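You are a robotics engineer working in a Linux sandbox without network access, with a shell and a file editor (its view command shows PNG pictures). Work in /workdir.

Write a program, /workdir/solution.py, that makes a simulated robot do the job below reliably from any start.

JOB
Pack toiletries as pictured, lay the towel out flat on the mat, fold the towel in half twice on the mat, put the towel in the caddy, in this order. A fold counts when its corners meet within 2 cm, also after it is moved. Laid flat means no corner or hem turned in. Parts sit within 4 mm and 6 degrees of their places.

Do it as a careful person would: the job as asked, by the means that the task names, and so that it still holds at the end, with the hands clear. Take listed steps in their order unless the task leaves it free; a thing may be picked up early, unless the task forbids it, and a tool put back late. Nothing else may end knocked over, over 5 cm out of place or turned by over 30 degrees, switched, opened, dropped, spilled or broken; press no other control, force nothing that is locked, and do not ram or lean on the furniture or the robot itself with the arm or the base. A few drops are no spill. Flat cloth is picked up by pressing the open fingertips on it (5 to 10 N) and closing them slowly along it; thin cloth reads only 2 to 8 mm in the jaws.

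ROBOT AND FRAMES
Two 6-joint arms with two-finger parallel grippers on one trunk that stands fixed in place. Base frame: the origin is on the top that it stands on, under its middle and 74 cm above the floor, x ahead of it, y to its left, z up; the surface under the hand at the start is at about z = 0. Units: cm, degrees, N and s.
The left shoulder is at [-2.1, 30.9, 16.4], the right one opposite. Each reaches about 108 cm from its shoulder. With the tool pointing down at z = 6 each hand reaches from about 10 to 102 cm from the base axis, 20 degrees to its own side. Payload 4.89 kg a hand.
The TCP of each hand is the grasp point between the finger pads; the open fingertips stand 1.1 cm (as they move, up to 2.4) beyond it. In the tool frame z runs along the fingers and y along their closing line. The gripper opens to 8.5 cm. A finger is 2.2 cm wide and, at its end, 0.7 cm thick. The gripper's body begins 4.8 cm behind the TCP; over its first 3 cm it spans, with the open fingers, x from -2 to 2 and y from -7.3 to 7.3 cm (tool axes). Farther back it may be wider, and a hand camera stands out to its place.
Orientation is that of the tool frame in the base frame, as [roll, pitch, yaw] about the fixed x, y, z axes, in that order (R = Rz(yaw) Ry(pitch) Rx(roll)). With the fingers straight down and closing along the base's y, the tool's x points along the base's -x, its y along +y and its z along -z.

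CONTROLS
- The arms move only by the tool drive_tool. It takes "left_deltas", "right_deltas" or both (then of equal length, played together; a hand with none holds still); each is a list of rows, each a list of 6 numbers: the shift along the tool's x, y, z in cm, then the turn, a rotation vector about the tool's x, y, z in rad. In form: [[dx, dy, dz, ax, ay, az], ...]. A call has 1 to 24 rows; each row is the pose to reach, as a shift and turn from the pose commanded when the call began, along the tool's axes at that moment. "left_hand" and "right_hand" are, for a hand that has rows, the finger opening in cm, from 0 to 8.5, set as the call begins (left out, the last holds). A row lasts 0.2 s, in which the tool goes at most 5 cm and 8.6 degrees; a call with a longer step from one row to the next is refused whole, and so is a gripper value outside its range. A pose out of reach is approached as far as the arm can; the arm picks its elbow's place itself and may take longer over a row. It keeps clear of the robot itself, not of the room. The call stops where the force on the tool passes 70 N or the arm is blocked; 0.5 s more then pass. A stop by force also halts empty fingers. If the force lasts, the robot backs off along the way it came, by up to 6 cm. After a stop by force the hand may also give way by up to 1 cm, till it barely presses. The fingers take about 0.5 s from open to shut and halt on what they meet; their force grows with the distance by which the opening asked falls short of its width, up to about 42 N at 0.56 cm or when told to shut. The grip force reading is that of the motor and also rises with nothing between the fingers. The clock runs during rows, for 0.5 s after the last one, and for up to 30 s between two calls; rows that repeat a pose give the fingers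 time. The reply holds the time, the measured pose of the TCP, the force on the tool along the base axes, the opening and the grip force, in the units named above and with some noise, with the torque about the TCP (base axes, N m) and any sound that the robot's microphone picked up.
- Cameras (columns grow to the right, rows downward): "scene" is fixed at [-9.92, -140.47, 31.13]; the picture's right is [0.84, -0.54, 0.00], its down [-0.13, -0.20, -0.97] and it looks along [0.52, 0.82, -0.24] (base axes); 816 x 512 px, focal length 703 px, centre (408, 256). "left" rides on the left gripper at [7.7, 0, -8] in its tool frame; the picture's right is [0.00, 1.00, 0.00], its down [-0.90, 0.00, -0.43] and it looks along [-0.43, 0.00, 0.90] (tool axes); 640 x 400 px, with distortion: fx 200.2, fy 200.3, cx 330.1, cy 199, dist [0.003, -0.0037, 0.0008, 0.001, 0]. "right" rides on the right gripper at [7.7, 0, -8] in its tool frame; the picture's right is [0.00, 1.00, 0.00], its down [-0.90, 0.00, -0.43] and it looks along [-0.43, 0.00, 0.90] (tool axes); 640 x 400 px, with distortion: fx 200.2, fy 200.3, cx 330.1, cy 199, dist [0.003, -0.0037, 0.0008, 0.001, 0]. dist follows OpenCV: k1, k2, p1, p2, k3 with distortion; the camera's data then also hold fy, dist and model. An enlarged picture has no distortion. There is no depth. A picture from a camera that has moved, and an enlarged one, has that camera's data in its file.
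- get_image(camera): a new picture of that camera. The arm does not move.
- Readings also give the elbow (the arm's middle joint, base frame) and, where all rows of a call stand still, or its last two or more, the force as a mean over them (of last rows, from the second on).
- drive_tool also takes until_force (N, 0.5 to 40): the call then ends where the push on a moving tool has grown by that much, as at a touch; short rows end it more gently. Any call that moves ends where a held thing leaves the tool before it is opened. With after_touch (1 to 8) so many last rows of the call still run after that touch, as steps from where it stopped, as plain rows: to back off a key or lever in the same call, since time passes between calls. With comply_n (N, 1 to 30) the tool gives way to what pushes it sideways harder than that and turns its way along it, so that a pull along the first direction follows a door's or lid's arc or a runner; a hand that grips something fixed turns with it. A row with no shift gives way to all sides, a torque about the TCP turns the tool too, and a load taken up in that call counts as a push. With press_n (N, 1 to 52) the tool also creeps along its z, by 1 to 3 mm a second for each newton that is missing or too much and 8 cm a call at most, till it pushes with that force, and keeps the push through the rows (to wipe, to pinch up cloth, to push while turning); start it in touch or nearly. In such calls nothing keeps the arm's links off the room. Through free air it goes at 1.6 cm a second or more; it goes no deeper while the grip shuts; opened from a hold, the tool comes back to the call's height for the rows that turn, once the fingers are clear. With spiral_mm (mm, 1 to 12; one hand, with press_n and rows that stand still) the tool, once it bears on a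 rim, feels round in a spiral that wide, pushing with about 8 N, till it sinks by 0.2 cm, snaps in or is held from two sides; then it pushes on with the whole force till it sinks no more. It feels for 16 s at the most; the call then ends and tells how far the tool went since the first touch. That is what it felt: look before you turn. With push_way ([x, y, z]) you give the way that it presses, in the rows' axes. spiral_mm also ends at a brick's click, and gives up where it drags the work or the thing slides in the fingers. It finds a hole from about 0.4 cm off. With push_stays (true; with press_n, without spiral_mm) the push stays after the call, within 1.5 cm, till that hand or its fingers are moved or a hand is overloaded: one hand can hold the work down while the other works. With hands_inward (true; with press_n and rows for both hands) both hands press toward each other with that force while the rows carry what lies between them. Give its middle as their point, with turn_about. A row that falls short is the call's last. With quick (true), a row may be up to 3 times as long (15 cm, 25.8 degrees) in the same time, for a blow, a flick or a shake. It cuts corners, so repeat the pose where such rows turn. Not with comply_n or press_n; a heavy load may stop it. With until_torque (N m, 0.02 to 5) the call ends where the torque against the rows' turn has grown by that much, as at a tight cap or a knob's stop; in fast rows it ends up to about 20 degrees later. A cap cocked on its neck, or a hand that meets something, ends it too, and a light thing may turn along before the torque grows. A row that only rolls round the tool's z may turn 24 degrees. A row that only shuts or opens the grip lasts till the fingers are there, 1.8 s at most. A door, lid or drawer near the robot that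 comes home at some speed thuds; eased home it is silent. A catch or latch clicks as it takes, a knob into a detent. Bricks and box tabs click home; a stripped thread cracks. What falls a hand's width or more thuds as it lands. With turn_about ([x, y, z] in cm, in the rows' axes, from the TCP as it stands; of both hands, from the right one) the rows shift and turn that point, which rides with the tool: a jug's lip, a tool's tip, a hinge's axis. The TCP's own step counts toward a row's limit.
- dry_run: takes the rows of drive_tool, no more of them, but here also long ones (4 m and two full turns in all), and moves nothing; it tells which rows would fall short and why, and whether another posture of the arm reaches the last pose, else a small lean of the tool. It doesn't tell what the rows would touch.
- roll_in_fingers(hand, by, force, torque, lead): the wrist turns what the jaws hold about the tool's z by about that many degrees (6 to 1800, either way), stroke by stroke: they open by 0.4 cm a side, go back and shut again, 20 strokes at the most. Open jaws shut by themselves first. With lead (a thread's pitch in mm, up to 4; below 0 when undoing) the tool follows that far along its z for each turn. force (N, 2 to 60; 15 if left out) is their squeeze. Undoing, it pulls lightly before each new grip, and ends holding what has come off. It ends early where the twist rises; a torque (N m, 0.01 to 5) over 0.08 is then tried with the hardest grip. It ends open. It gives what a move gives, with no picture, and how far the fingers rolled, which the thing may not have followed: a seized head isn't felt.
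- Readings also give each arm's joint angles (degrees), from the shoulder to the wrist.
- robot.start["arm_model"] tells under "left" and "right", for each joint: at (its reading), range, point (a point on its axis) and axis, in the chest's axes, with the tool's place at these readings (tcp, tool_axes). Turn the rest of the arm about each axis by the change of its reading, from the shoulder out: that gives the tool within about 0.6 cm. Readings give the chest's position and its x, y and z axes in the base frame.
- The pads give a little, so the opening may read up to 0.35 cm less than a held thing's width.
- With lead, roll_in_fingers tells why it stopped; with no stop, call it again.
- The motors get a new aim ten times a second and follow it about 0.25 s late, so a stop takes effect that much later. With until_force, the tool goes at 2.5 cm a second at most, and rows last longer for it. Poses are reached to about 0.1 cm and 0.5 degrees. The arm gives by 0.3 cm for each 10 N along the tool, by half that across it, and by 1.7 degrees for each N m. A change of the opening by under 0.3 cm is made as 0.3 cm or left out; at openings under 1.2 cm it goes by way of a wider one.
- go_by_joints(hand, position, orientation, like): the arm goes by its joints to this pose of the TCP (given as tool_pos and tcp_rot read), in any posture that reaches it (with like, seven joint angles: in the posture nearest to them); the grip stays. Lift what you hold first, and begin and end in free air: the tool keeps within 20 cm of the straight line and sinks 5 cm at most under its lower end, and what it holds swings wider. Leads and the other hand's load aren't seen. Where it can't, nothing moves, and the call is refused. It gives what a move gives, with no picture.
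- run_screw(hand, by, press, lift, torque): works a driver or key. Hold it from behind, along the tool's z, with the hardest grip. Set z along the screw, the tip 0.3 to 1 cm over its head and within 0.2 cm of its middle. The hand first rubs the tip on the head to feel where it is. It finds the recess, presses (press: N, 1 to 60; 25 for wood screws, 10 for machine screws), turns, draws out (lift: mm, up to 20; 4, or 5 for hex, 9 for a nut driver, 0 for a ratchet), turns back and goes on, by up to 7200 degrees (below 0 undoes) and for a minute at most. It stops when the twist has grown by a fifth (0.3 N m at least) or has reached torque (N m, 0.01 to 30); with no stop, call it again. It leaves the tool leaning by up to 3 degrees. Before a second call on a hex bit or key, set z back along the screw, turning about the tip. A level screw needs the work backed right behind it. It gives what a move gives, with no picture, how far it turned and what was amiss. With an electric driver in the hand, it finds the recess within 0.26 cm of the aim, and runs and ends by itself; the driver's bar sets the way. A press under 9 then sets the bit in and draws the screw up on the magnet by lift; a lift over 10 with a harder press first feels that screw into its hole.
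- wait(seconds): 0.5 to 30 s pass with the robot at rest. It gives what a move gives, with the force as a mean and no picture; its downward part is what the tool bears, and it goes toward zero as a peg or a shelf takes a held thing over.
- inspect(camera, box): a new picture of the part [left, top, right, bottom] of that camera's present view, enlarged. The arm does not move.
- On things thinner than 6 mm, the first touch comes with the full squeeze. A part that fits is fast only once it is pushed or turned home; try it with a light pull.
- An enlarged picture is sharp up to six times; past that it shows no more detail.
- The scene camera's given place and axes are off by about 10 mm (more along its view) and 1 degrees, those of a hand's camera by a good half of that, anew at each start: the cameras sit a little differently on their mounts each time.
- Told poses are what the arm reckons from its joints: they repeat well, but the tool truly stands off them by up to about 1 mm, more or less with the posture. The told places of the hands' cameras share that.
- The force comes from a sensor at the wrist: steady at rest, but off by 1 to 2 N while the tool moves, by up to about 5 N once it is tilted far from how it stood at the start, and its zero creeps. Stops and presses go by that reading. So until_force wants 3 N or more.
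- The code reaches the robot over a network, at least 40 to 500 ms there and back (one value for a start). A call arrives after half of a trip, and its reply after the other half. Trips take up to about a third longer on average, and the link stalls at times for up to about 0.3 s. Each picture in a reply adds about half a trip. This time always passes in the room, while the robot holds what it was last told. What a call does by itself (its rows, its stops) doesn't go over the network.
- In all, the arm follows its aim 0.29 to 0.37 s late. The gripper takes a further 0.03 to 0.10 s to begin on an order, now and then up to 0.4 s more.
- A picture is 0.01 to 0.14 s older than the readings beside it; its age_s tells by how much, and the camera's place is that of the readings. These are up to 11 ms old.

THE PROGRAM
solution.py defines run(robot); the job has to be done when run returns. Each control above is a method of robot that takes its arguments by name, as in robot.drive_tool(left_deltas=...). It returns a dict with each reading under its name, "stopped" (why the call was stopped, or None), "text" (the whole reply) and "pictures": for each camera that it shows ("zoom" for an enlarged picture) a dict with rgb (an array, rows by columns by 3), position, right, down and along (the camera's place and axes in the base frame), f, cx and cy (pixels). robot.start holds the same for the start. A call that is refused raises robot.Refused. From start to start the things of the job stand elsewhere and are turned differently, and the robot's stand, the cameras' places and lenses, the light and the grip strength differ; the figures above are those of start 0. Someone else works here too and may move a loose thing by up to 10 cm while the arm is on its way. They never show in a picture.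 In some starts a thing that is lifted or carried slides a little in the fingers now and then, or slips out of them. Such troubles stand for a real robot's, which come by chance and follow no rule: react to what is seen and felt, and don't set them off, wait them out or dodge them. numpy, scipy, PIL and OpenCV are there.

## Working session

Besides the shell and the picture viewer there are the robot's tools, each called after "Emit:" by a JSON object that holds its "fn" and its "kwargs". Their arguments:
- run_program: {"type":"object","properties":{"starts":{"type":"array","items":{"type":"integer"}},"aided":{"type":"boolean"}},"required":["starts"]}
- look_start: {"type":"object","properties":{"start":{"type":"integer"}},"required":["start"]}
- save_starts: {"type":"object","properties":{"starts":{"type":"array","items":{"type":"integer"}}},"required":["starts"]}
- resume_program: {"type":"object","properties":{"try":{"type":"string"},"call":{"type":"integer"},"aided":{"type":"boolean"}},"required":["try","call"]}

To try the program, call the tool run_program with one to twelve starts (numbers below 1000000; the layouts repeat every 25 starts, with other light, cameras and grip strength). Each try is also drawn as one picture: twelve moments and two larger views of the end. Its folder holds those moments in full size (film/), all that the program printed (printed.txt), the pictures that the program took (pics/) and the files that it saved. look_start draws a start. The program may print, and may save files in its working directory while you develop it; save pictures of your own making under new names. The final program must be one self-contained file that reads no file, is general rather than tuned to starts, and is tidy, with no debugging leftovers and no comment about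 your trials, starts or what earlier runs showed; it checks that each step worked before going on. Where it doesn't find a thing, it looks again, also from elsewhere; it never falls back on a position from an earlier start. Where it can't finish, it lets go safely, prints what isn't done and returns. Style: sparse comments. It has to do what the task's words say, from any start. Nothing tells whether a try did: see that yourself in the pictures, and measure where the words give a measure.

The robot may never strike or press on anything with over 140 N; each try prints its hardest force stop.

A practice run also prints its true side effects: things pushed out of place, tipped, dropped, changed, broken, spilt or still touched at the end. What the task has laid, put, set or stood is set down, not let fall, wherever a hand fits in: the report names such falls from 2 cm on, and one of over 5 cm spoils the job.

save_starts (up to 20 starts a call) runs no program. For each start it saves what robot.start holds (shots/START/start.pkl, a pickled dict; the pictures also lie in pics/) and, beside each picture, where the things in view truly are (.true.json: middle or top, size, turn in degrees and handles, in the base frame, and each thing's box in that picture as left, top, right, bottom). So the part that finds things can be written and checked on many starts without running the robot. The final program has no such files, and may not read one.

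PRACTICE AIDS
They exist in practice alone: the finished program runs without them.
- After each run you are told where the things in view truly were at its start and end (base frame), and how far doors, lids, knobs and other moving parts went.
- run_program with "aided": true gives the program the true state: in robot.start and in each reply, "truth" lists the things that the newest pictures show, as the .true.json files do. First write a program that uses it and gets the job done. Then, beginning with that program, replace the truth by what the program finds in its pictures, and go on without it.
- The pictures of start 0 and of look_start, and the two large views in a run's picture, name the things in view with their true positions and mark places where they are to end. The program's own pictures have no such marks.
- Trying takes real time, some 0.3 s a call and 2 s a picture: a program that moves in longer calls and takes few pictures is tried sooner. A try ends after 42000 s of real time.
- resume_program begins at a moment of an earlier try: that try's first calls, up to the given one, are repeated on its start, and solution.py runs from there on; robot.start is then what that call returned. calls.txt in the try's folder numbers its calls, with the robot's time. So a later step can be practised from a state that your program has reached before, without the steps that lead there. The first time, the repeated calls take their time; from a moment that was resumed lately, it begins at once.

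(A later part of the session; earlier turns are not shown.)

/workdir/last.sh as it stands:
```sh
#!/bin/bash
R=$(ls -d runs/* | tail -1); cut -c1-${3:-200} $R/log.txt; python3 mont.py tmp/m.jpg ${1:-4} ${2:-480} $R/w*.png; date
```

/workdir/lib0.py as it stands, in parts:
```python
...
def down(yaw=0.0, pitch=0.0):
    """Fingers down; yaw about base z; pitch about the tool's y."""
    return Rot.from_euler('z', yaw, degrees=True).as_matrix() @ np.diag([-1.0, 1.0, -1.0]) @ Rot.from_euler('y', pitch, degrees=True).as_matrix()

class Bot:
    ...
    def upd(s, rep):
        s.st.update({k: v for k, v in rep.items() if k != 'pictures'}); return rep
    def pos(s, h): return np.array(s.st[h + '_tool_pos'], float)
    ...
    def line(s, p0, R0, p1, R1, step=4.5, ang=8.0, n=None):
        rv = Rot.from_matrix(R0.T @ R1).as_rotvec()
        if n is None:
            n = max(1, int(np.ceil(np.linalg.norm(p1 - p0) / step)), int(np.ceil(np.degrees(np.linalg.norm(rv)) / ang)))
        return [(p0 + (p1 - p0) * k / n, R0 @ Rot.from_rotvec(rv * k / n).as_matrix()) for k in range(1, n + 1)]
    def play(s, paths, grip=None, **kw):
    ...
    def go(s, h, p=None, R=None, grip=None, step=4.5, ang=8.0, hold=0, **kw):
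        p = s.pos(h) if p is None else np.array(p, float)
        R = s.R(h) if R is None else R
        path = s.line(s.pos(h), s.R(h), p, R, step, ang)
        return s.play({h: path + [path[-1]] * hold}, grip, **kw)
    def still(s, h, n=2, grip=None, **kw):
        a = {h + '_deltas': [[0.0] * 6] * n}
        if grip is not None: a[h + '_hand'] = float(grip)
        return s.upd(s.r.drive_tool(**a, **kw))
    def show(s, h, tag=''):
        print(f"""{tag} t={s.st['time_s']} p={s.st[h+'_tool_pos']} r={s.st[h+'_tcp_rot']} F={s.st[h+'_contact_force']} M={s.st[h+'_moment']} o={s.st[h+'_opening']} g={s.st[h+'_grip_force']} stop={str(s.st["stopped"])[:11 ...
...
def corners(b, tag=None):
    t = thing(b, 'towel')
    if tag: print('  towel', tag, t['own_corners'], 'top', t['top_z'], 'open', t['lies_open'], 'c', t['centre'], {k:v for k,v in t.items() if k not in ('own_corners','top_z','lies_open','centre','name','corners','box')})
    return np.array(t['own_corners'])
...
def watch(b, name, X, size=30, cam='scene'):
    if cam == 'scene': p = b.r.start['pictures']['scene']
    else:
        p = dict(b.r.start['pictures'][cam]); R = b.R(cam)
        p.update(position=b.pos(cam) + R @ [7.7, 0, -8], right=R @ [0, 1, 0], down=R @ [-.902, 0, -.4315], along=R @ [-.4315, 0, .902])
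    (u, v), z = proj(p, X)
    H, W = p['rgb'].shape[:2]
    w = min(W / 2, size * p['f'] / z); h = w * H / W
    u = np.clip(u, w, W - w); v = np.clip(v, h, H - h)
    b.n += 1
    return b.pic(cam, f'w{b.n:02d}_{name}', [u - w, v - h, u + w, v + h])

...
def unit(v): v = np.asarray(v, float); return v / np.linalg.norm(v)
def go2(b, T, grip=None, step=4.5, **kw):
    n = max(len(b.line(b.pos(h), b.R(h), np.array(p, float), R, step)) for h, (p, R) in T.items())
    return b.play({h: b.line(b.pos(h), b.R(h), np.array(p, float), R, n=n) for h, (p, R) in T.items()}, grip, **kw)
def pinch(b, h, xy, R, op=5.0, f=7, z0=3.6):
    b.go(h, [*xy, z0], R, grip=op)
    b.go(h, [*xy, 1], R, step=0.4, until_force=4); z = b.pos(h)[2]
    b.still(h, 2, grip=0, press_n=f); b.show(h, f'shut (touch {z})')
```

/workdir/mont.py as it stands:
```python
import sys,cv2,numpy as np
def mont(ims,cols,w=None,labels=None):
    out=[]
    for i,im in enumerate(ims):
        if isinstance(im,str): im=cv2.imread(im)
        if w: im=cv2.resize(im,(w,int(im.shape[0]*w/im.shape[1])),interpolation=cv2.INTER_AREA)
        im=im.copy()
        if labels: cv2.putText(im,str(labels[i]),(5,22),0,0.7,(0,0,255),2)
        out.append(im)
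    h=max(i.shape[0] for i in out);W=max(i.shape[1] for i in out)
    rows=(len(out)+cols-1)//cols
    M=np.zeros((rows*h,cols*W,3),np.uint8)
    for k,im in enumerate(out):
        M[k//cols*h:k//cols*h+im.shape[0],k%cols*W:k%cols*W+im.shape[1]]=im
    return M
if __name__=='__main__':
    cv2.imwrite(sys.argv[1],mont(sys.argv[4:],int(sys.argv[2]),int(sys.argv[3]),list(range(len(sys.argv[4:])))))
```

View /workdir/tmp/m.jpg

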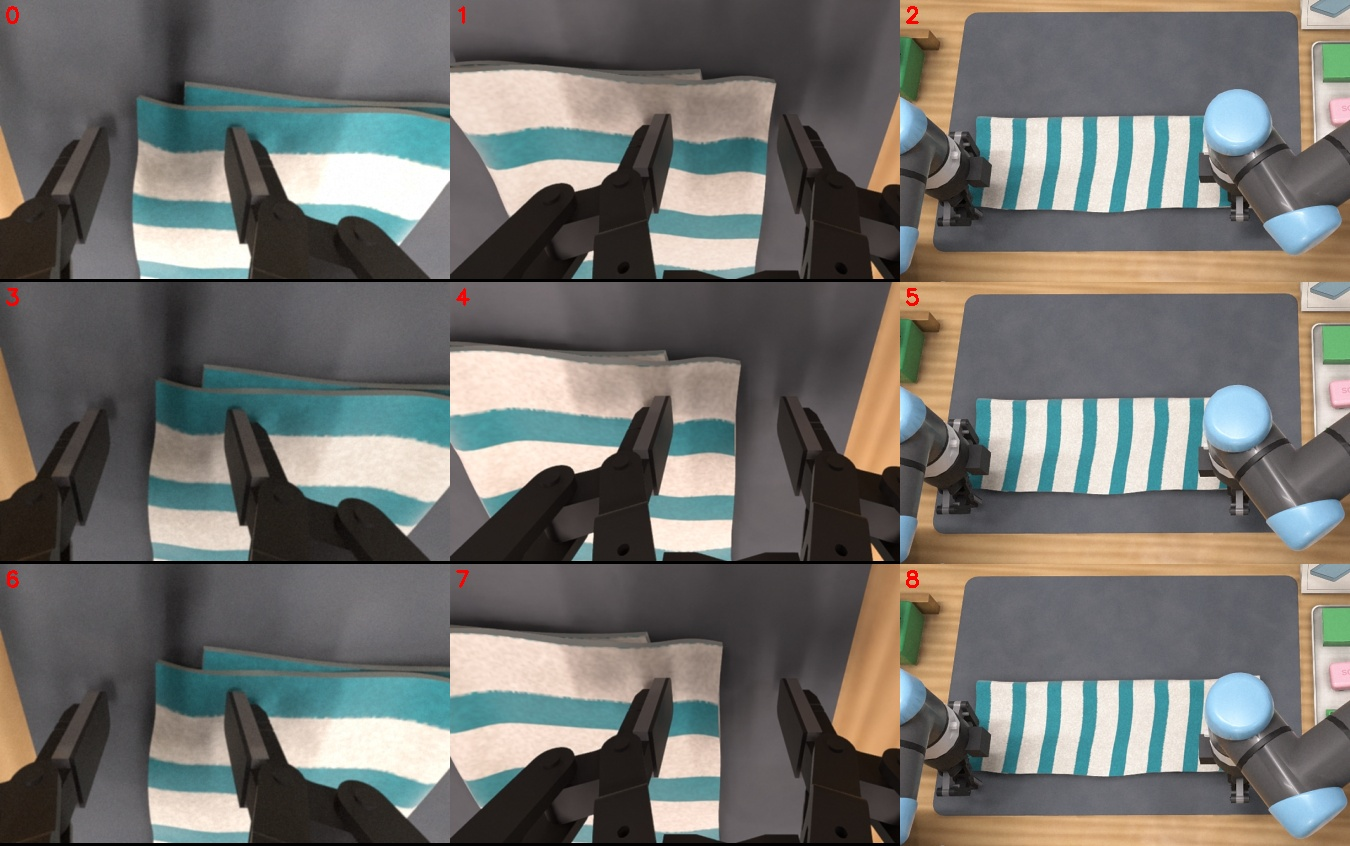

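```bash
cd /workdir && python3 - <<'E'
s=open('lib0.py').read()
s=s.replace("""    if cam == 'scene': p = b.r.start['pictures']['scene']
""","""    if cam not in b.r.start['pictures']: b.r.start['pictures'][cam] = b.r.get_image(camera=cam)['pictures'][cam]
    if cam == 'scene': p = b.r.start['pictures']['scene']
""")
s+='''
def still2(b, n=1, grip=None, **kw):
    g = {} if grip is None else dict(left_hand=grip, right_hand=grip)
    return b.upd(b.r.drive_tool(left_deltas=[[0]*6]*n, right_deltas=[[0]*6]*n, **g, **kw))
def stage1(b):
    c = corners(b, 'start')
    R = down(0)
    m = c[1] + (c[2] - c[1]) * .85
    go2(b, {'left': ([45, 36, 25], down(-90)), 'right': ([*m[:2], 10], R)})
    pinch(b, 'right', m[:2] + [0, 0.7], R)
    p = b.pos('right')
    b.play({'right': [(p + [0, 0, 1], R)] + b.line(p + [0, 0, 1], R, p + [7, -10.5, 0.7], R, 2)})
    b.still('right', 1, grip=4)
    b.go('right', b.pos('right') + [0, 0, 7], R)
    c = corners(b, 'rel')
    u = unit((c[3] - c[2])[:2]); v = np.array([u[1], -u[0]]); yaw = np.degrees(np.arctan2(v[1], v[0]))
    G = {'left': c[3, :2] - 2.5 * u - .7 * v, 'right': c[2, :2] + 2.5 * u - .7 * v}
    RR = {'left': down(yaw - 90), 'right': down(yaw + 90)}
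    go2(b, {h: ([*G[h], 7], RR[h]) for h in G}, grip=5)
    go2(b, {h: ([*G[h], 2.9], RR[h]) for h in G})
    still2(b, 2, press_n=7); b.show('left'); b.show('right')
    still2(b, 2, 0, press_n=7); b.show('left'); b.show('right')
    for h in G: watch(b, 'shut', b.pos(h) - [0, 0, 1.5], 5, h)
    c = corners(b, 'shut')
    E = {'left': c[0, :2] - 2.7 * u + 4.2 * v, 'right': c[1, :2] + 2.7 * u + 4.2 * v}
    P0 = {h: b.pos(h) for h in G}
    b.play({h: [(P0[h] + ([*E[h], 4.2] - P0[h]) * (1 - np.cos(a)) / 2 + [0, 0, 7 * np.sin(a)], RR[h]) for a in np.linspace(0, 1, 17)[1:] * np.pi] for h in G})
    b.show('left'); b.show('right', 'arc'); corners(b, 'arc')
    still2(b, 1, 5); corners(b, 'open')
    go2(b, {h: (b.pos(h) + [*(-6 * v), 0], RR[h]) for h in G}, step=1)
    go2(b, {h: (b.pos(h) + [8, 0, 8], RR[h]) for h in G}, step=2.5)
    for h in G: watch(b, 'rel', [*(E[h] + [2, 0]), 0], 14, h)
    corners(b, 'rel')
    go2(b, {'left': ([55, 35, 25], down(0)), 'right': ([35, -12, 15], down(0))})
    watch(b, 'rel', [38, 7, 0], 35)
'''
open('lib0.py','w').write(s)
E
cat > exp1.py <<'E'
def run(robot):
    b = Bot(robot)
    stage1(b)
    c = corners(b)
    R = down(0); h = 'right'
    pinch(b, h, c[1, :2] + [6.5, 1.2], R, op=6)
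    watch(b, 'shut', b.pos(h) - [0, 0, 1.5], 12, h)
    c = corners(b, 'shut')
    p0 = b.pos(h); e = np.array([c[0, 0] + 6.5, c[0, 1] - 5, 5.4])
    for k in range(1, 4):
        b.play({h: [(p0 + (e - p0) * (1 - np.cos(a)) / 2 + [0, 0, 9 * np.sin(a)], R) for a in np.linspace(k - 1, k, 7)[1:] / 3 * np.pi]}); b.show(h, 'arc')
        watch(b, 'arc', b.pos(h) - [0, 0, 1.5], 22, h)
        corners(b, 'arc')
    b.still(h, 1, grip=6); corners(b, 'open')
    watch(b, 'open', b.pos(h) - [0, 0, 1.5], 22, h)
    b.go(h, b.pos(h) + [0, 7, 0], R, step=1)
    b.go(h, b.pos(h) + [0, -8, 12], R)
    watch(b, 'rel', b.pos(h) - [0, 0, 15], 22, h)
    corners(b, 'rel')
E
cat lib0.py exp1.py > solution.py
```

```text
(no output)
```

Emit:
{"fn": "run_program", "kwargs": {"starts": [4], "aided": true}}

```text
start 4: the program ran to its end; ended at 66 s after 36 calls; force stops 0; side effects: none; picture: runs/009_start4/film.png
truly, at the start (base frame, cm): caddy middle [35.3, -51.2, 1.6], turned -92.0 degrees; soap dish middle [31.5, -28.5, 1.3], turned -90.0 degrees; pink soap middle [40.0, -28.5, 1.6], turned -85.0 degrees; travel shampoo middle [46.0, -36.6, 5.1], turned 0.0 degrees; soap dish lid middle [48.3, -28.5, 1.5], turned -90.0 degrees; shampoo cap middle [35.0, -36.6, 1.3], turned 90.0 degrees; towel middle [33.2, 20.2, 0.4], its own corners [[20.4, 43.8, 0.5], [18.2, -0.3, 0.4], [45.7, -2.5, 0.4], [47.0, 40.6, 0.1]], 100% lying open; mat top [38.5, 7.0, 0.2], turned -90.0 degrees; caddy top [30.6, -51.0, 0.4], turned -92.0 degrees; caddy leaflet middle [64.6, -42.0, 13.3], turned -90.0 degrees; white toiletry tray middle [40.0, -31.0, 0.6], turned -90.0 degrees
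truly, at the end (base frame, cm): caddy middle [35.3, -51.2, 1.6], turned -92.0 degrees; soap dish middle [31.5, -28.5, 1.3], turned -90.0 degrees; pink soap middle [40.0, -28.5, 1.6], turned -85.0 degrees; travel shampoo middle [46.0, -36.6, 5.1], turned 0.0 degrees; soap dish lid middle [48.3, -28.5, 1.5], turned -90.0 degrees; shampoo cap middle [35.0, -36.6, 1.3], turned 90.0 degrees; towel middle [34.2, 16.6, 1.5], its own corners [[27.2, 27.8, 0.4], [36.3, 18.4, 2.6], [27.0, 27.6, 1.0], [29.9, 27.1, 1.0]], 28% lying open; mat top [38.5, 7.0, 0.2], turned -90.0 degrees; caddy top [30.6, -51.0, 0.4], turned -92.0 degrees; mosquito trap middle [46.8, 44.5, 6.8], turned -91.0 degrees; emergency lantern middle [47.3, 56.4, 7.5], turned -90.0 degrees; yellow lead middle [22.5, 50.3, 0.2]; green lead middle [32.0, 53.8, 0.2]; wifi router middle [48.1, 67.8, 7.3], turned -90.0 degrees
```

```bash
cd /workdir && ./last.sh 4 450; tr '\n' ';' < $(ls -d runs/* | tail -1)/calls.txt | sed 's/drive_tool/d/g'
```

```text
  towel start [[20.4, 43.8, 0.5], [18.2, -0.3, 0.4], [45.7, -2.5, 0.4], [47.0, 40.6, 0.1]] top 1.3 open 1.0 c [33.2, 20.2, 0.4] {}
shut (touch 2.51) t=9.8 p=[41.67, -1.38, 2.83] r=[179.9, 0.2, 179.8] F=[0.0, 2.8, 5.6] M=[-0.05, -0.13, 0.01] o=0.4 g=35.6 stop=None
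  towel rel [[25.1, 30.7, 0.5], [25.4, -13.5, 0.4], [52.5, -14.0, 0.4], [52.4, 28.8, 0.4]] top 1.2 open 1.0 c [39.0, 7.6, 0.4] {}
 t=21.3 p=[51.77, 26.29, 2.6] r=[-179.9, 0.1, 90.4] F=[-0.1, 0.4, 4.4] M=[-0.06, 0.14, 0.02] o=5.04 g=1.1 stop=None
 t=21.3 p=[51.81, -11.48, 2.69] r=[179.7, 0.0, -90.1] F=[-0.1, 0.2, 1.2] M=[-0.04, -0.04, -0.01] o=5.0 g=0.0 stop=None
 t=27.5 p=[51.79, 26.29, 2.93] r=[179.7, 0.1, 90.4] F=[-0.2, 0.4, 7.2] M=[-0.04, 0.02, 0.03] o=0.32 g=13.6 stop=None
 t=27.5 p=[51.85, -11.45, 2.88] r=[179.8, 0.2, -90.1] F=[-2.1, 2.0, 6.8] M=[-0.15, -0.1, -0.06] o=0.4 g=36.2 stop=None
  towel shut [[27.3, 30.4, 0.5], [27.7, -13.8, 0.4], [52.5, -13.6, 0.4], [51.8, 28.4, 0.4]] top 1.8 open 0.97 c [40.9, 7.5, 0.5] {}
 t=32.8 p=[31.44, 27.76, 4.09] r=[-179.9, -0.1, 90.1] F=[0.0, -1.1, 2.3] M=[-0.02, 0.04, 0.02] o=0.32 g=13.2 stop=None
arc t=32.8 p=[31.78, -11.18, 4.09] r=[179.9, 0.2, -89.7] F=[-1.0, 2.0, 2.6] M=[-0.05, -0.1, -0.04] o=0.4 g=36.3 stop=None
  towel arc [[27.5, 30.2, 0.5], [28.3, -13.8, 0.5], [32.5, -13.2, 1.5], [31.4, 29.9, 1.6]] top 3.0 open 0.53 c [34.6, 7.6, 0.9] {}
  towel open [[27.6, 30.3, 0.5], [28.3, -13.8, 0.5], [29.7, -13.4, 3.7], [30.2, 29.5, 1.0]] top 3.7 open 0.53 c [34.4, 7.6, 0.8] {}
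  towel rel [[27.6, 30.3, 0.5], [28.3, -13.8, 0.4], [27.9, -13.8, 1.4], [30.2, 29.5, 1.0]] top 2.5 open 0.53 c [34.4, 7.6, 0.8] {}
shut (touch 2.64) t=49.2 p=[34.84, -12.48, 3.07] r=[179.6, 0.1, 179.8] F=[0.4, 2.5, 8.9] M=[-0.01, -0.04, -0.05] o=0.56 g=35.8 stop=None
  towel shut [[27.2, 27.8, 0.5], [29.9, -15.5, 0.4], [29.3, -13.3, 2.4], [29.9, 27.1, 1.0]] top 3.5 open 0.5 c [34.5, 5.3, 0.8] {}
arc t=52.0 p=[34.45, -3.7, 11.13] r=[-179.8, -0.3, -179.8] F=[-0.1, 0.3, -0.9] M=[-0.06, -0.02, -0.06] o=0.52 g=35.9 stop=None
  towel arc [[27.2, 27.8, 0.5], [36.5, -8.1, 3.0], [29.1, -2.9, 10.7], [29.9, 27.1, 1.0]] top 12.1 open 0.41 c [34.5, 6.9, 2.2] {}
arc t=54.8 p=[33.98, 14.02, 12.58] r=[-179.9, 0.2, 180.0] F=[-0.5, 0.4, -0.8] M=[-0.09, -0.1, -0.04] o=0.52 g=35.8 stop=None
  towel arc [[27.2, 27.8, 0.5], [35.9, 9.3, 4.6], [28.6, 14.9, 12.1], [29.9, 27.1, 1.0]] top 13.2 open 0.29 c [34.4, 13.4, 3.0] {}
arc t=57.6 p=[33.72, 22.79, 5.48] r=[-180.0, 0.2, 180.0] F=[-0.8, 0.5, 0.4] M=[-0.11, -0.16, -0.04] o=0.52 g=35.9 stop=None
  towel arc [[27.2, 27.8, 0.5], [35.2, 15.7, 2.7], [28.8, 23.8, 5.3], [29.9, 27.1, 1.0]] top 6.9 open 0.26 c [34.2, 16.3, 1.7] {}
  towel open [[27.2, 27.8, 0.5], [35.9, 16.6, 2.6], [27.3, 27.2, 3.0], [29.9, 27.1, 1.0]] top 5.8 open 0.26 c [34.2, 16.5, 1.6] {}
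  towel rel [[27.2, 27.8, 0.4], [36.3, 18.4, 2.6], [27.0, 27.6, 1.0], [29.9, 27.1, 1.0]] top 4.3 open 0.28 c [34.2, 16.6, 1.5] {}
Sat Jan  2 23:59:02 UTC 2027
1 3.5 s d;2 5.6 s d;3 7.6 s d;4 9.8 s d;5 12.4 s d;6 13.8 s d;7 15.2 s d;8 18.7 s d;9 19.9 s d;10 21.3 s d;11 27.5 s d;12 27.8 s inspect;13 28.4 s inspect;14 32.8 s d;15 34.2 s d;16 36.6 s d;17 38.8 s d;18 39.2 s inspect;19 39.7 s inspect;20 43.4 s d;21 43.7 s inspect;22 45.6 s d;23 47.5 s d;24 49.2 s d;25 49.6 s inspect;26 52.0 s d;27 52.4 s inspect;28 54.8 s d;29 55.2 s inspect;30 57.6 s d;31 57.9 s inspect;32 60.0 s d;33 60.4 s inspect;34 63.0 s d;35 65.0 s d;36 65.3 s inspect;
```

View /workdir/tmp/m.jpg

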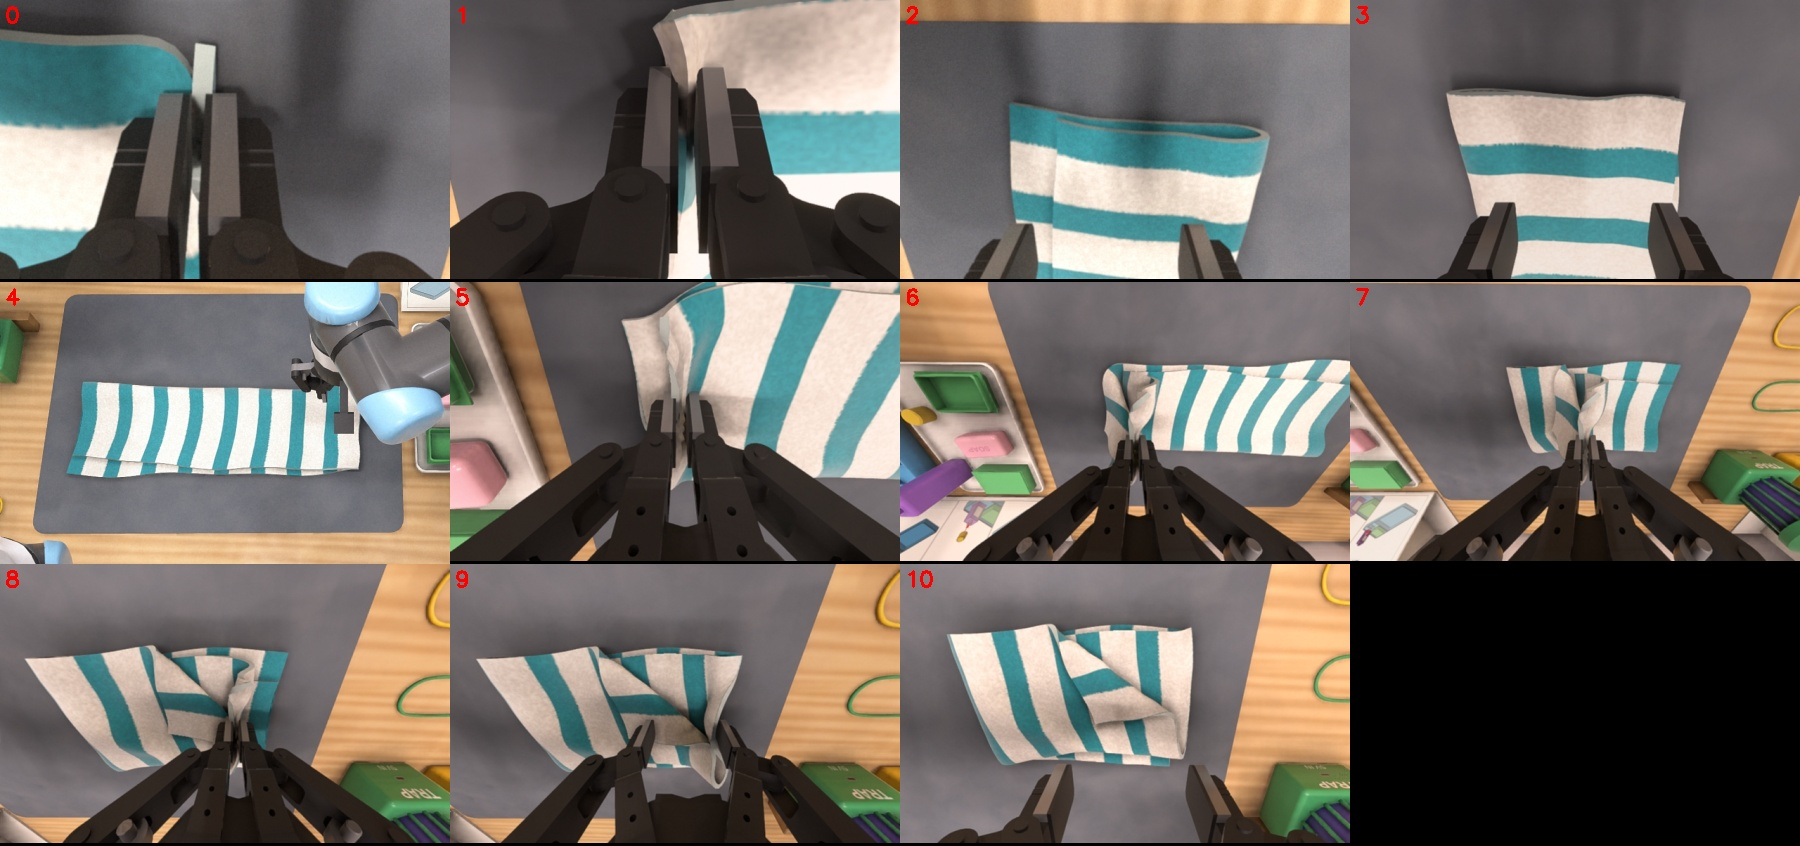

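```bash
cd /workdir && cat >> lib0.py <<'E'
def roll(R, a): return R @ Rot.from_euler('x', a, degrees=True).as_matrix()
def stage2(b, off, op, tilt, short, dx=5.5, H=9, zend=5.4):
    c = corners(b)
    R = down(0); h = 'right'
    pinch(b, h, c[1, :2] + [dx, off], roll(R, tilt), op=op, z0=4)
    watch(b, 'shut', b.pos(h) - [0, 0, 1.5], 12, h)
    c = corners(b, 'shut')
    p0 = b.pos(h); e = np.array([c[0, 0] + dx, c[0, 1] - short, zend])
    for k in range(1, 3):
        b.play({h: [(p0 + (e - p0) * (1 - np.cos(a)) / 2 + [0, 0, H * np.sin(a)], R) for a in np.linspace(k - 1, k, 10)[1:] / 2 * np.pi]}); b.show(h, 'arc')
        watch(b, 'arc', b.pos(h) - [0, 0, 1.5], 22, h)
        corners(b, 'arc')
    b.still(h, 1, grip=6); corners(b, 'open')
    watch(b, 'open', b.pos(h) - [0, 0, 1.5], 22, h)
    b.go(h, b.pos(h) + [0, 7, 0], R, step=1)
    b.go(h, b.pos(h) + [-5, -12, 12], R)
    watch(b, 'rel', b.pos(h) + [5, 0, -15], 18, h)
    corners(b, 'rel')
E
cat > exp1.py <<'E'
def run(robot):
    b = Bot(robot)
    stage2(b, 3.4, 5, 0, 4.5)
E
cat lib0.py exp1.py > solution.py
```

```text
(no output)
```

Emit:
{"fn": "resume_program", "kwargs": {"try": "009_start4", "call": 21, "aided": true}}

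```text
start 4: the program ran to its end; ended at 65 s after 14 calls; force stops 0; side effects: none; picture: runs/010_start4/film.png
truly, at the start (base frame, cm): caddy middle [35.3, -51.2, 1.6], turned -92.0 degrees; soap dish middle [31.5, -28.5, 1.3], turned -90.0 degrees; pink soap middle [40.0, -28.5, 1.6], turned -85.0 degrees; travel shampoo middle [46.0, -36.6, 5.1], turned 0.0 degrees; soap dish lid middle [48.3, -28.5, 1.5], turned -90.0 degrees; shampoo cap middle [35.0, -36.6, 1.3], turned 90.0 degrees; towel middle [33.2, 20.2, 0.4], its own corners [[20.4, 43.8, 0.5], [18.2, -0.3, 0.4], [45.7, -2.5, 0.4], [47.0, 40.6, 0.1]], 100% lying open; mat top [38.5, 7.0, 0.2], turned -90.0 degrees; caddy top [30.6, -51.0, 0.4], turned -92.0 degrees; caddy leaflet middle [64.6, -42.0, 13.3], turned -90.0 degrees; white toiletry tray middle [40.0, -31.0, 0.6], turned -90.0 degrees
truly, at the end (base frame, cm): caddy middle [35.3, -51.2, 1.6], turned -92.0 degrees; soap dish middle [31.5, -28.5, 1.3], turned -90.0 degrees; pink soap middle [40.0, -28.5, 1.6], turned -85.0 degrees; travel shampoo middle [46.0, -36.6, 5.1], turned 0.0 degrees; soap dish lid middle [48.3, -28.5, 1.5], turned -90.0 degrees; shampoo cap middle [35.0, -36.6, 1.3], turned 90.0 degrees; towel middle [33.9, 19.1, 1.4], its own corners [[27.2, 28.4, 0.4], [26.6, 29.8, 1.4], [27.0, 31.8, 0.4], [29.9, 27.6, 0.9]], 30% lying open; mat top [38.5, 7.0, 0.2], turned -90.0 degrees; caddy top [30.6, -51.0, 0.4], turned -92.0 degrees; mosquito trap middle [46.8, 44.5, 6.8], turned -91.0 degrees; emergency lantern middle [47.3, 56.4, 7.5], turned -90.0 degrees; yellow lead middle [22.5, 50.3, 0.2]; green lead middle [32.0, 53.8, 0.2]; wifi router middle [48.1, 67.8, 7.3], turned -90.0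 degrees
```

```bash
cd /workdir && ./last.sh 5 400; cp tmp/m.jpg tmp/a.jpg; cat > exp1.py <<'E'
def run(robot):
    b = Bot(robot)
    stage2(b, 2.2, 5.5, -9, 4.5)
E
cat lib0.py exp1.py > solution.py
```

```text
shut (touch 2.94) t=50.3 p=[33.85, -10.34, 3.15] r=[179.7, 0.3, 179.9] F=[0.8, -1.0, 7.7] M=[-0.04, -0.01, -0.01] o=0.88 g=35.6 stop=None
  towel shut [[27.2, 28.6, 0.5], [29.3, -13.2, 0.4], [28.9, -13.6, 1.1], [29.9, 27.9, 1.0]] top 2.9 open 0.5 c [34.4, 6.2, 0.8] {}
arc t=54.3 p=[33.28, 6.91, 12.99] r=[-179.7, -0.3, 179.9] F=[0.0, 0.4, 0.6] M=[-0.08, -0.02, 0.0] o=0.88 g=35.0 stop=None
  towel arc [[27.2, 28.6, 0.5], [28.4, 4.4, 9.3], [28.3, 3.7, 10.2], [29.9, 27.9, 1.0]] top 12.6 open 0.33 c [34.2, 11.1, 3.5] {}
arc t=57.7 p=[32.7, 24.17, 5.53] r=[179.9, -0.2, 179.9] F=[-0.7, 0.2, 1.0] M=[-0.05, -0.1, 0.01] o=0.88 g=34.9 stop=None
  towel arc [[27.2, 28.6, 0.5], [28.0, 21.5, 2.5], [27.5, 21.2, 3.3], [29.9, 27.9, 1.1]] top 5.9 open 0.25 c [33.9, 18.5, 1.7] {}
  towel open [[27.2, 28.4, 0.5], [27.4, 24.0, 5.0], [26.5, 25.2, 5.0], [29.9, 27.6, 1.0]] top 5.2 open 0.25 c [33.8, 18.6, 1.6] {}
  towel rel [[27.2, 28.4, 0.4], [26.6, 29.8, 1.4], [27.0, 31.8, 0.4], [29.9, 27.6, 0.9]] top 3.5 open 0.3 c [33.9, 19.1, 1.4] {}
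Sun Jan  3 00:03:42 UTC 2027
```

Emit:
{"fn": "resume_program", "kwargs": {"try": "009_start4", "call": 21, "aided": true}}

```text
start 4: the program crashed; ended at 52 s after 6 calls; force stops 0; side effects: striped towel is still touched; picture: runs/011_start4/film.png
truly, at the start (base frame, cm): caddy middle [35.3, -51.2, 1.6], turned -92.0 degrees; soap dish middle [31.5, -28.5, 1.3], turned -90.0 degrees; pink soap middle [40.0, -28.5, 1.6], turned -85.0 degrees; travel shampoo middle [46.0, -36.6, 5.1], turned 0.0 degrees; soap dish lid middle [48.3, -28.5, 1.5], turned -90.0 degrees; shampoo cap middle [35.0, -36.6, 1.3], turned 90.0 degrees; towel middle [33.2, 20.2, 0.4], its own corners [[20.4, 43.8, 0.5], [18.2, -0.3, 0.4], [45.7, -2.5, 0.4], [47.0, 40.6, 0.1]], 100% lying open; mat top [38.5, 7.0, 0.2], turned -90.0 degrees; caddy top [30.6, -51.0, 0.4], turned -92.0 degrees; caddy leaflet middle [64.6, -42.0, 13.3], turned -90.0 degrees; white toiletry tray middle [40.0, -31.0, 0.6], turned -90.0 degrees
truly, at the end (base frame, cm): caddy middle [35.3, -51.2, 1.6], turned -92.0 degrees; soap dish middle [31.5, -28.5, 1.3], turned -90.0 degrees; pink soap middle [40.0, -28.5, 1.6], turned -85.0 degrees; travel shampoo middle [46.0, -36.6, 5.1], turned 0.0 degrees; soap dish lid middle [48.3, -28.5, 1.5], turned -90.0 degrees; towel middle [34.4, 6.7, 0.8], its own corners [[27.3, 29.2, 0.5], [29.3, -12.7, 0.7], [28.9, -13.3, 1.1], [30.0, 28.4, 1.0]], 51% lying open; mat top [38.5, 7.0, 0.2], turned -90.0 degrees; white toiletry tray middle [40.0, -31.0, 0.6], turned -90.0 degrees; mosquito trap middle [46.8, 44.5, 6.8], turned -91.0 degrees; emergency lantern middle [47.3, 56.4, 7.5], turned -90.0 degrees; green lead middle [32.0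, 53.8, 0.2]; wifi router middle [48.1, 67.8, 7.3], turned -90.0 degrees; caddy leaflet middle [64.6, -42.0, 13.3], turned -90.0 degrees; yellow lead middle [22.5, 50.3, 0.2]
Traceback (most recent call last):
  File "solution.py", line 145, in run
    stage2(b, 2.2, 5.5, -9, 4.5)
    ~~~~~~^^^^^^^^^^^^^^^^^^^^^^
  File "solution.py", line 134, in stage2
    b.play({h: [(p0 + (e - p0) * (1 - np.cos(a)) / 2 + [0, 0, H * np.sin(a)], R) for a in np.linspace(k - 1, k, 10)[1:] / 2 * np.pi]}); b.show(h, 'arc')
    ~~~~~~^^^^^^^^^^^^^^^^^^^^^^^^^^^^^^^^^^^^^^^^^^^^^^^^^^^^^^^^^^^^^^^^^^^^^^^^^^^^^^^^^^^^^^^^^^^^^^^^^^^^^^^^^^^^^^^^^^^^^^^^^^^^
  File "solution.py", line 32, in play
    rep = s.upd(s.r.drive_tool(**a))
                ~~~~~~~~~~~~~~^^^^^
Refused: row 1 steps farther than a row can; nothing moved
```

```bash
cd /workdir && ./last.sh 5 400; python3 mont.py tmp/m.jpg 1 2000 tmp/a.jpg tmp/m.jpg
```

```text
shut (touch 2.87) t=50.1 p=[33.86, -11.41, 2.9] r=[170.5, 0.2, 179.9] F=[1.3, -0.3, 8.0] M=[0.08, 0.13, 0.04] o=1.08 g=35.6 stop=None
  towel shut [[27.3, 29.2, 0.5], [29.3, -12.7, 0.7], [28.9, -13.4, 1.1], [30.0, 28.4, 1.0]] top 2.8 open 0.51 c [34.4, 6.7, 0.8] {}
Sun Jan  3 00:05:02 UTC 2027
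```

View /workdir/tmp/m.jpg

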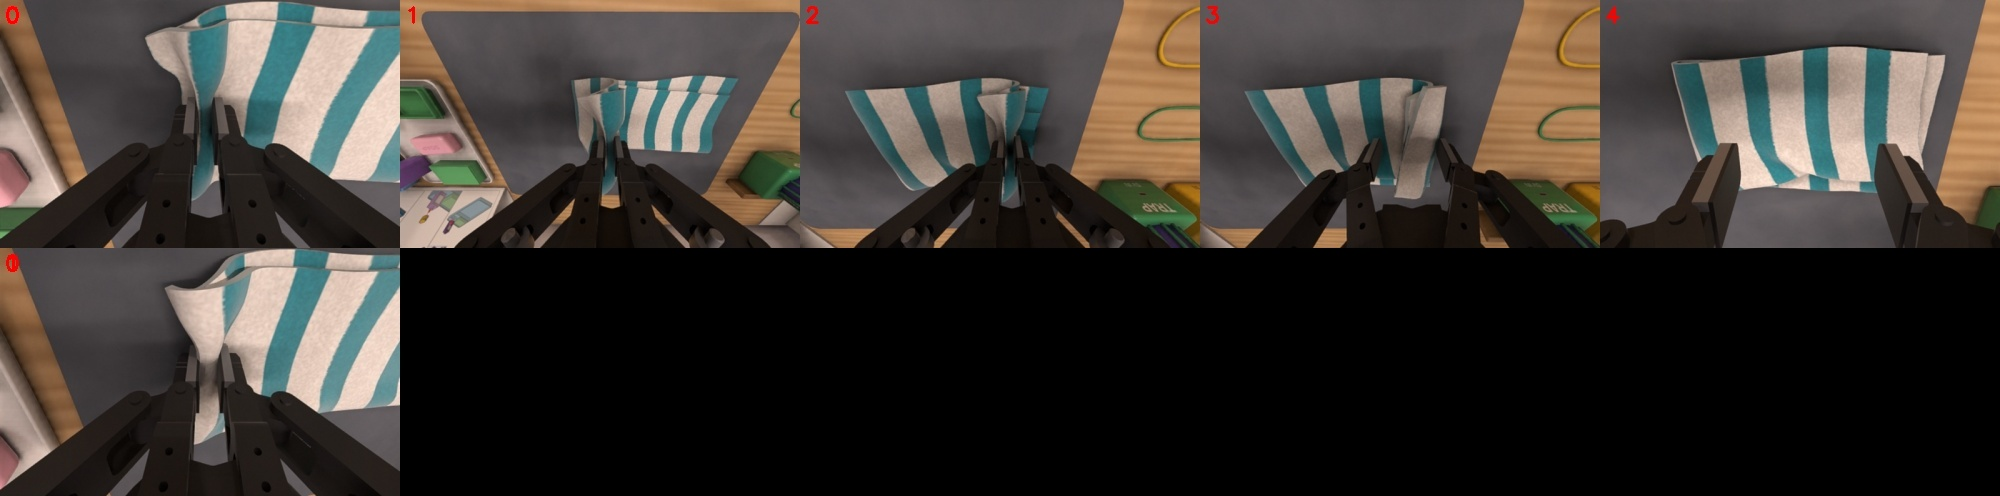

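```bash
cd /workdir && cat >> lib0.py <<'E'
def stage3(b, off, op, tilt):
    c = corners(b); h = 'right'
    R = down(0); m = c.mean(0)
    b.go(h, [m[0] + 5.5, m[1] - off, 9], roll(R, tilt), grip=op)
    pinch(b, h, m[:2] + [5.5, -off], roll(R, tilt), op=op, z0=5)
    watch(b, 'shut', b.pos(h) - [0, 0, 1.5], 14, h)
    corners(b, 'shut')
    p = b.pos(h)
    b.go(h, p + [0, 0, 4], R, step=1.5); b.show(h); corners(b, 'up')
    watch(b, 'up', b.pos(h) - [0, 0, 1.5], 14, h)
    b.go(h, p + [0, -12, 22], R, step=2.5); b.show(h); corners(b, 'up')
    b.go('left', [52, -5, 14], down(-110, -45))
    b.go(h, [40, -20, 25], down(-45), step=4)
    b.go(h, [27, -51, 25], roll(down(-90), 40), step=3); b.show(h); corners(b, 'over')
    watch(b, 'over', [30, -51, 10], 22, 'left')
    for q, t in [((25, -51, 19), 40), ((29, -51, 12), 40), ((34, -51, 7), 30), ((36, -51, 4.5), 0)]:
        b.go(h, q, roll(down(-90), t), step=2, ang=6); b.show(h); corners(b, 'lay')
        watch(b, 'over', [30, -51, 8], 20, 'left')
    b.still(h, 1, grip=7); corners(b, 'open')
    b.go(h, b.pos(h) + [0, 0, 14], step=2.5); corners(b, 'rel')
    watch(b, 'over', [30, -51, 3], 18, 'left')
    watch(b, 'rel', [30, -51, 1], 22, h)
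E
cat > exp1.py <<'E'
def run(robot):
    b = Bot(robot)
    stage2(b, 3.4, 5, 0, 7)
    stage3(b, 4.8, 7, 0)
E
cat lib0.py exp1.py > solution.py
```

```text
(no output)
```

Emit:
{"fn": "resume_program", "kwargs": {"try": "009_start4", "call": 21, "aided": true}}

```text
start 4: the program ran to its end; ended at 108 s after 39 calls; force stops 0; side effects: none; picture: runs/012_start4/film.png
truly, at the start (base frame, cm): caddy middle [35.3, -51.2, 1.6], turned -92.0 degrees; soap dish middle [31.5, -28.5, 1.3], turned -90.0 degrees; pink soap middle [40.0, -28.5, 1.6], turned -85.0 degrees; travel shampoo middle [46.0, -36.6, 5.1], turned 0.0 degrees; soap dish lid middle [48.3, -28.5, 1.5], turned -90.0 degrees; shampoo cap middle [35.0, -36.6, 1.3], turned 90.0 degrees; towel middle [33.2, 20.2, 0.4], its own corners [[20.4, 43.8, 0.5], [18.2, -0.3, 0.4], [45.7, -2.5, 0.4], [47.0, 40.6, 0.1]], 100% lying open; mat top [38.5, 7.0, 0.2], turned -90.0 degrees; caddy top [30.6, -51.0, 0.4], turned -92.0 degrees; caddy leaflet middle [64.6, -42.0, 13.3], turned -90.0 degrees; white toiletry tray middle [40.0, -31.0, 0.6], turned -90.0 degrees
truly, at the end (base frame, cm): caddy middle [35.3, -51.2, 1.6], turned -92.0 degrees; soap dish middle [31.5, -28.5, 1.3], turned -90.0 degrees; pink soap middle [40.0, -28.5, 1.6], turned -85.0 degrees; travel shampoo middle [46.0, -36.6, 5.1], turned 0.0 degrees; soap dish lid middle [48.3, -28.5, 1.5], turned -90.0 degrees; shampoo cap middle [35.0, -36.6, 1.3], turned 90.0 degrees; towel middle [31.6, -51.6, 2.2], its own corners [[38.1, -45.3, 0.8], [41.3, -45.4, 2.3], [38.7, -45.3, 0.7], [38.4, -49.3, 1.3]], 24% lying open; mat top [38.5, 7.0, 0.2], turned -90.0 degrees; caddy top [30.6, -51.0, 0.4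], turned -92.0 degrees; white toiletry tray middle [40.0, -31.0, 0.6], turned -90.0 degrees; caddy leaflet middle [64.6, -42.0, 13.3], turned -90.0 degrees
```

```bash
cd /workdir && ./last.sh 4 450;  tr '\n' ';' < $(ls -d runs/* | tail -1)/calls.txt | sed 's/drive_tool/d/g' | cut -c250-
```

```text
shut (touch 2.93) t=50.3 p=[33.86, -10.34, 3.14] r=[179.7, -0.2, -180.0] F=[-1.0, -0.4, 7.7] M=[-0.1, 0.0, -0.01] o=0.92 g=35.1 stop=None
  towel shut [[27.2, 28.6, 0.5], [29.2, -13.2, 0.4], [28.8, -13.6, 1.1], [29.9, 27.9, 1.0]] top 2.9 open 0.5 c [34.4, 6.2, 0.8] {}
arc t=54.3 p=[33.22, 5.64, 12.96] r=[-179.7, 0.3, -180.0] F=[-0.1, 0.3, 0.4] M=[-0.07, -0.03, 0.01] o=0.88 g=34.1 stop=None
  towel arc [[27.2, 28.6, 0.5], [28.3, 3.2, 9.2], [28.2, 2.5, 10.1], [29.9, 27.9, 1.0]] top 12.7 open 0.33 c [34.2, 10.6, 3.4] {}
arc t=57.7 p=[32.66, 21.63, 5.48] r=[179.9, -0.2, -180.0] F=[-0.4, 0.5, 1.4] M=[-0.06, -0.08, 0.03] o=0.88 g=33.9 stop=None
  towel arc [[27.2, 28.5, 0.5], [27.9, 19.0, 2.5], [27.5, 18.6, 3.2], [29.9, 27.8, 1.0]] top 6.0 open 0.27 c [33.9, 17.1, 1.7] {}
  towel open [[27.1, 28.3, 0.5], [27.4, 21.4, 4.9], [26.5, 22.7, 5.0], [29.8, 27.5, 1.1]] top 5.3 open 0.27 c [33.9, 17.3, 1.6] {}
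  towel rel [[27.1, 28.3, 0.4], [26.6, 27.2, 1.7], [26.8, 29.2, 0.7], [29.8, 27.5, 1.0]] top 3.5 open 0.29 c [33.9, 17.8, 1.4] {}
shut (touch 3.12) t=73.8 p=[33.1, 23.28, 3.88] r=[179.6, 0.0, -179.9] F=[-1.5, -0.5, 7.9] M=[0.0, -0.08, 0.01] o=1.64 g=34.5 stop=None
  towel shut [[27.6, 27.1, 0.4], [27.1, 26.5, 1.9], [27.3, 28.2, 0.6], [29.9, 25.9, 0.8]] top 4.9 open 0.24 c [33.7, 19.1, 1.6] {}
 t=76.0 p=[33.09, 23.28, 7.42] r=[-179.4, 0.0, 179.7] F=[0.2, 0.2, -0.1] M=[-0.02, 0.01, 0.03] o=1.56 g=32.4 stop=None
  towel up [[27.0, 24.8, 2.0], [27.2, 26.7, 5.4], [26.9, 25.9, 1.8], [29.8, 24.6, 2.7]] top 8.4 open 0.21 c [33.5, 19.4, 3.2] {}
 t=79.4 p=[33.1, 11.22, 25.87] r=[-180.0, 0.2, 179.8] F=[-0.6, 0.3, -0.9] M=[-0.02, -0.09, 0.01] o=1.56 g=33.0 stop=None
  towel up [[27.1, 12.9, 20.5], [27.2, 14.8, 24.0], [26.9, 14.0, 20.3], [29.8, 12.6, 21.1]] top 26.7 open 0.1 c [33.4, 10.6, 19.1] {}
 t=89.9 p=[26.77, -50.88, 25.05] r=[-140.0, -0.2, 89.4] F=[-1.4, 3.1, 0.1] M=[-0.22, -0.28, 0.43] o=1.44 g=28.3 stop=None
  towel over [[25.4, -44.9, 19.1], [28.5, -45.1, 21.7], [26.8, -44.7, 18.9], [25.1, -47.8, 20.2]] top 25.9 open 0.11 c [24.0, -51.2, 18.9] {}
 t=92.9 p=[24.98, -51.06, 19.04] r=[-139.8, 0.2, 89.9] F=[-1.4, 3.0, 0.0] M=[-0.23, -0.3, 0.42] o=1.44 g=28.3 stop=None
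  towel lay [[23.6, -45.1, 13.1], [26.7, -45.3, 15.6], [25.0, -45.0, 12.8], [23.3, -48.0, 14.2]] top 19.9 open 0.1 c [22.1, -51.5, 12.9] {}
 t=95.7 p=[29.0, -50.98, 11.95] r=[-139.9, 0.0, 90.1] F=[-0.7, 2.8, 0.3] M=[-0.23, -0.23, 0.4] o=1.44 g=28.4 stop=None
  towel lay [[27.7, -45.0, 6.1], [30.7, -45.3, 8.4], [29.0, -44.9, 5.8], [27.4, -48.0, 7.1]] top 13.0 open 0.14 c [25.7, -51.4, 6.4] {}
 t=98.2 p=[33.99, -51.01, 7.07] r=[-149.7, 0.1, 90.2] F=[-1.6, 1.5, 0.0] M=[-0.17, 0.0, 0.14] o=1.44 g=27.7 stop=None
  towel lay [[34.1, -45.2, 1.0], [36.3, -45.5, 3.7], [34.8, -45.0, 1.0], [33.5, -48.1, 2.2]] top 7.8 open 0.19 c [29.4, -51.5, 3.1] {}
 t=101.0 p=[36.0, -51.06, 4.93] r=[179.9, 0.4, 90.1] F=[-4.3, 0.8, 11.8] M=[-0.22, 0.19, -0.02] o=1.36 g=25.6 stop=None
  towel lay [[37.5, -45.3, 0.9], [40.2, -46.1, 2.9], [38.1, -45.3, 0.7], [37.4, -49.0, 1.1]] top 5.7 open 0.21 c [31.4, -51.5, 2.1] {}
  towel open [[38.1, -45.3, 0.8], [41.3, -45.4, 2.3], [38.7, -45.3, 0.7], [38.4, -49.3, 1.3]] top 5.6 open 0.24 c [31.6, -51.6, 2.2] {}
  towel rel [[38.1, -45.3, 0.8], [41.3, -45.4, 2.3], [38.7, -45.3, 0.7], [38.4, -49.3, 1.3]] top 5.6 open 0.24 c [31.6, -51.6, 2.2] {}
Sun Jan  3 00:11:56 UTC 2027
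d;21 43.7 s inspect;22 45.5 s d;23 47.5 s d;24 50.3 s d;25 50.7 s get_image;26 51.3 s inspect;27 54.3 s d;28 54.6 s inspect;29 57.7 s d;30 58.2 s inspect;31 60.0 s d;32 60.4 s inspect;33 63.0 s d;34 64.8 s d;35 65.2 s inspect;36 67.2 s d;37 68.5 s d;38 71.0 s d;39 73.8 s d;40 74.1 s inspect;41 76.0 s d;42 76.4 s inspect;43 79.4 s d;44 83.5 s d;45 86.5 s d;46 89.9 s d;47 90.2 s get_image;48 90.8 s inspect;49 92.9 s d;50 93.3 s inspect;51 95.7 s d;52 96.0 s inspect;53 98.2 s d;54 98.5 s inspect;55 101.0 s d;56 101.3 s inspect;57 104.5 s d;58 106.7 s d;59 107.1 s inspect;60 107.7 s inspect;
```

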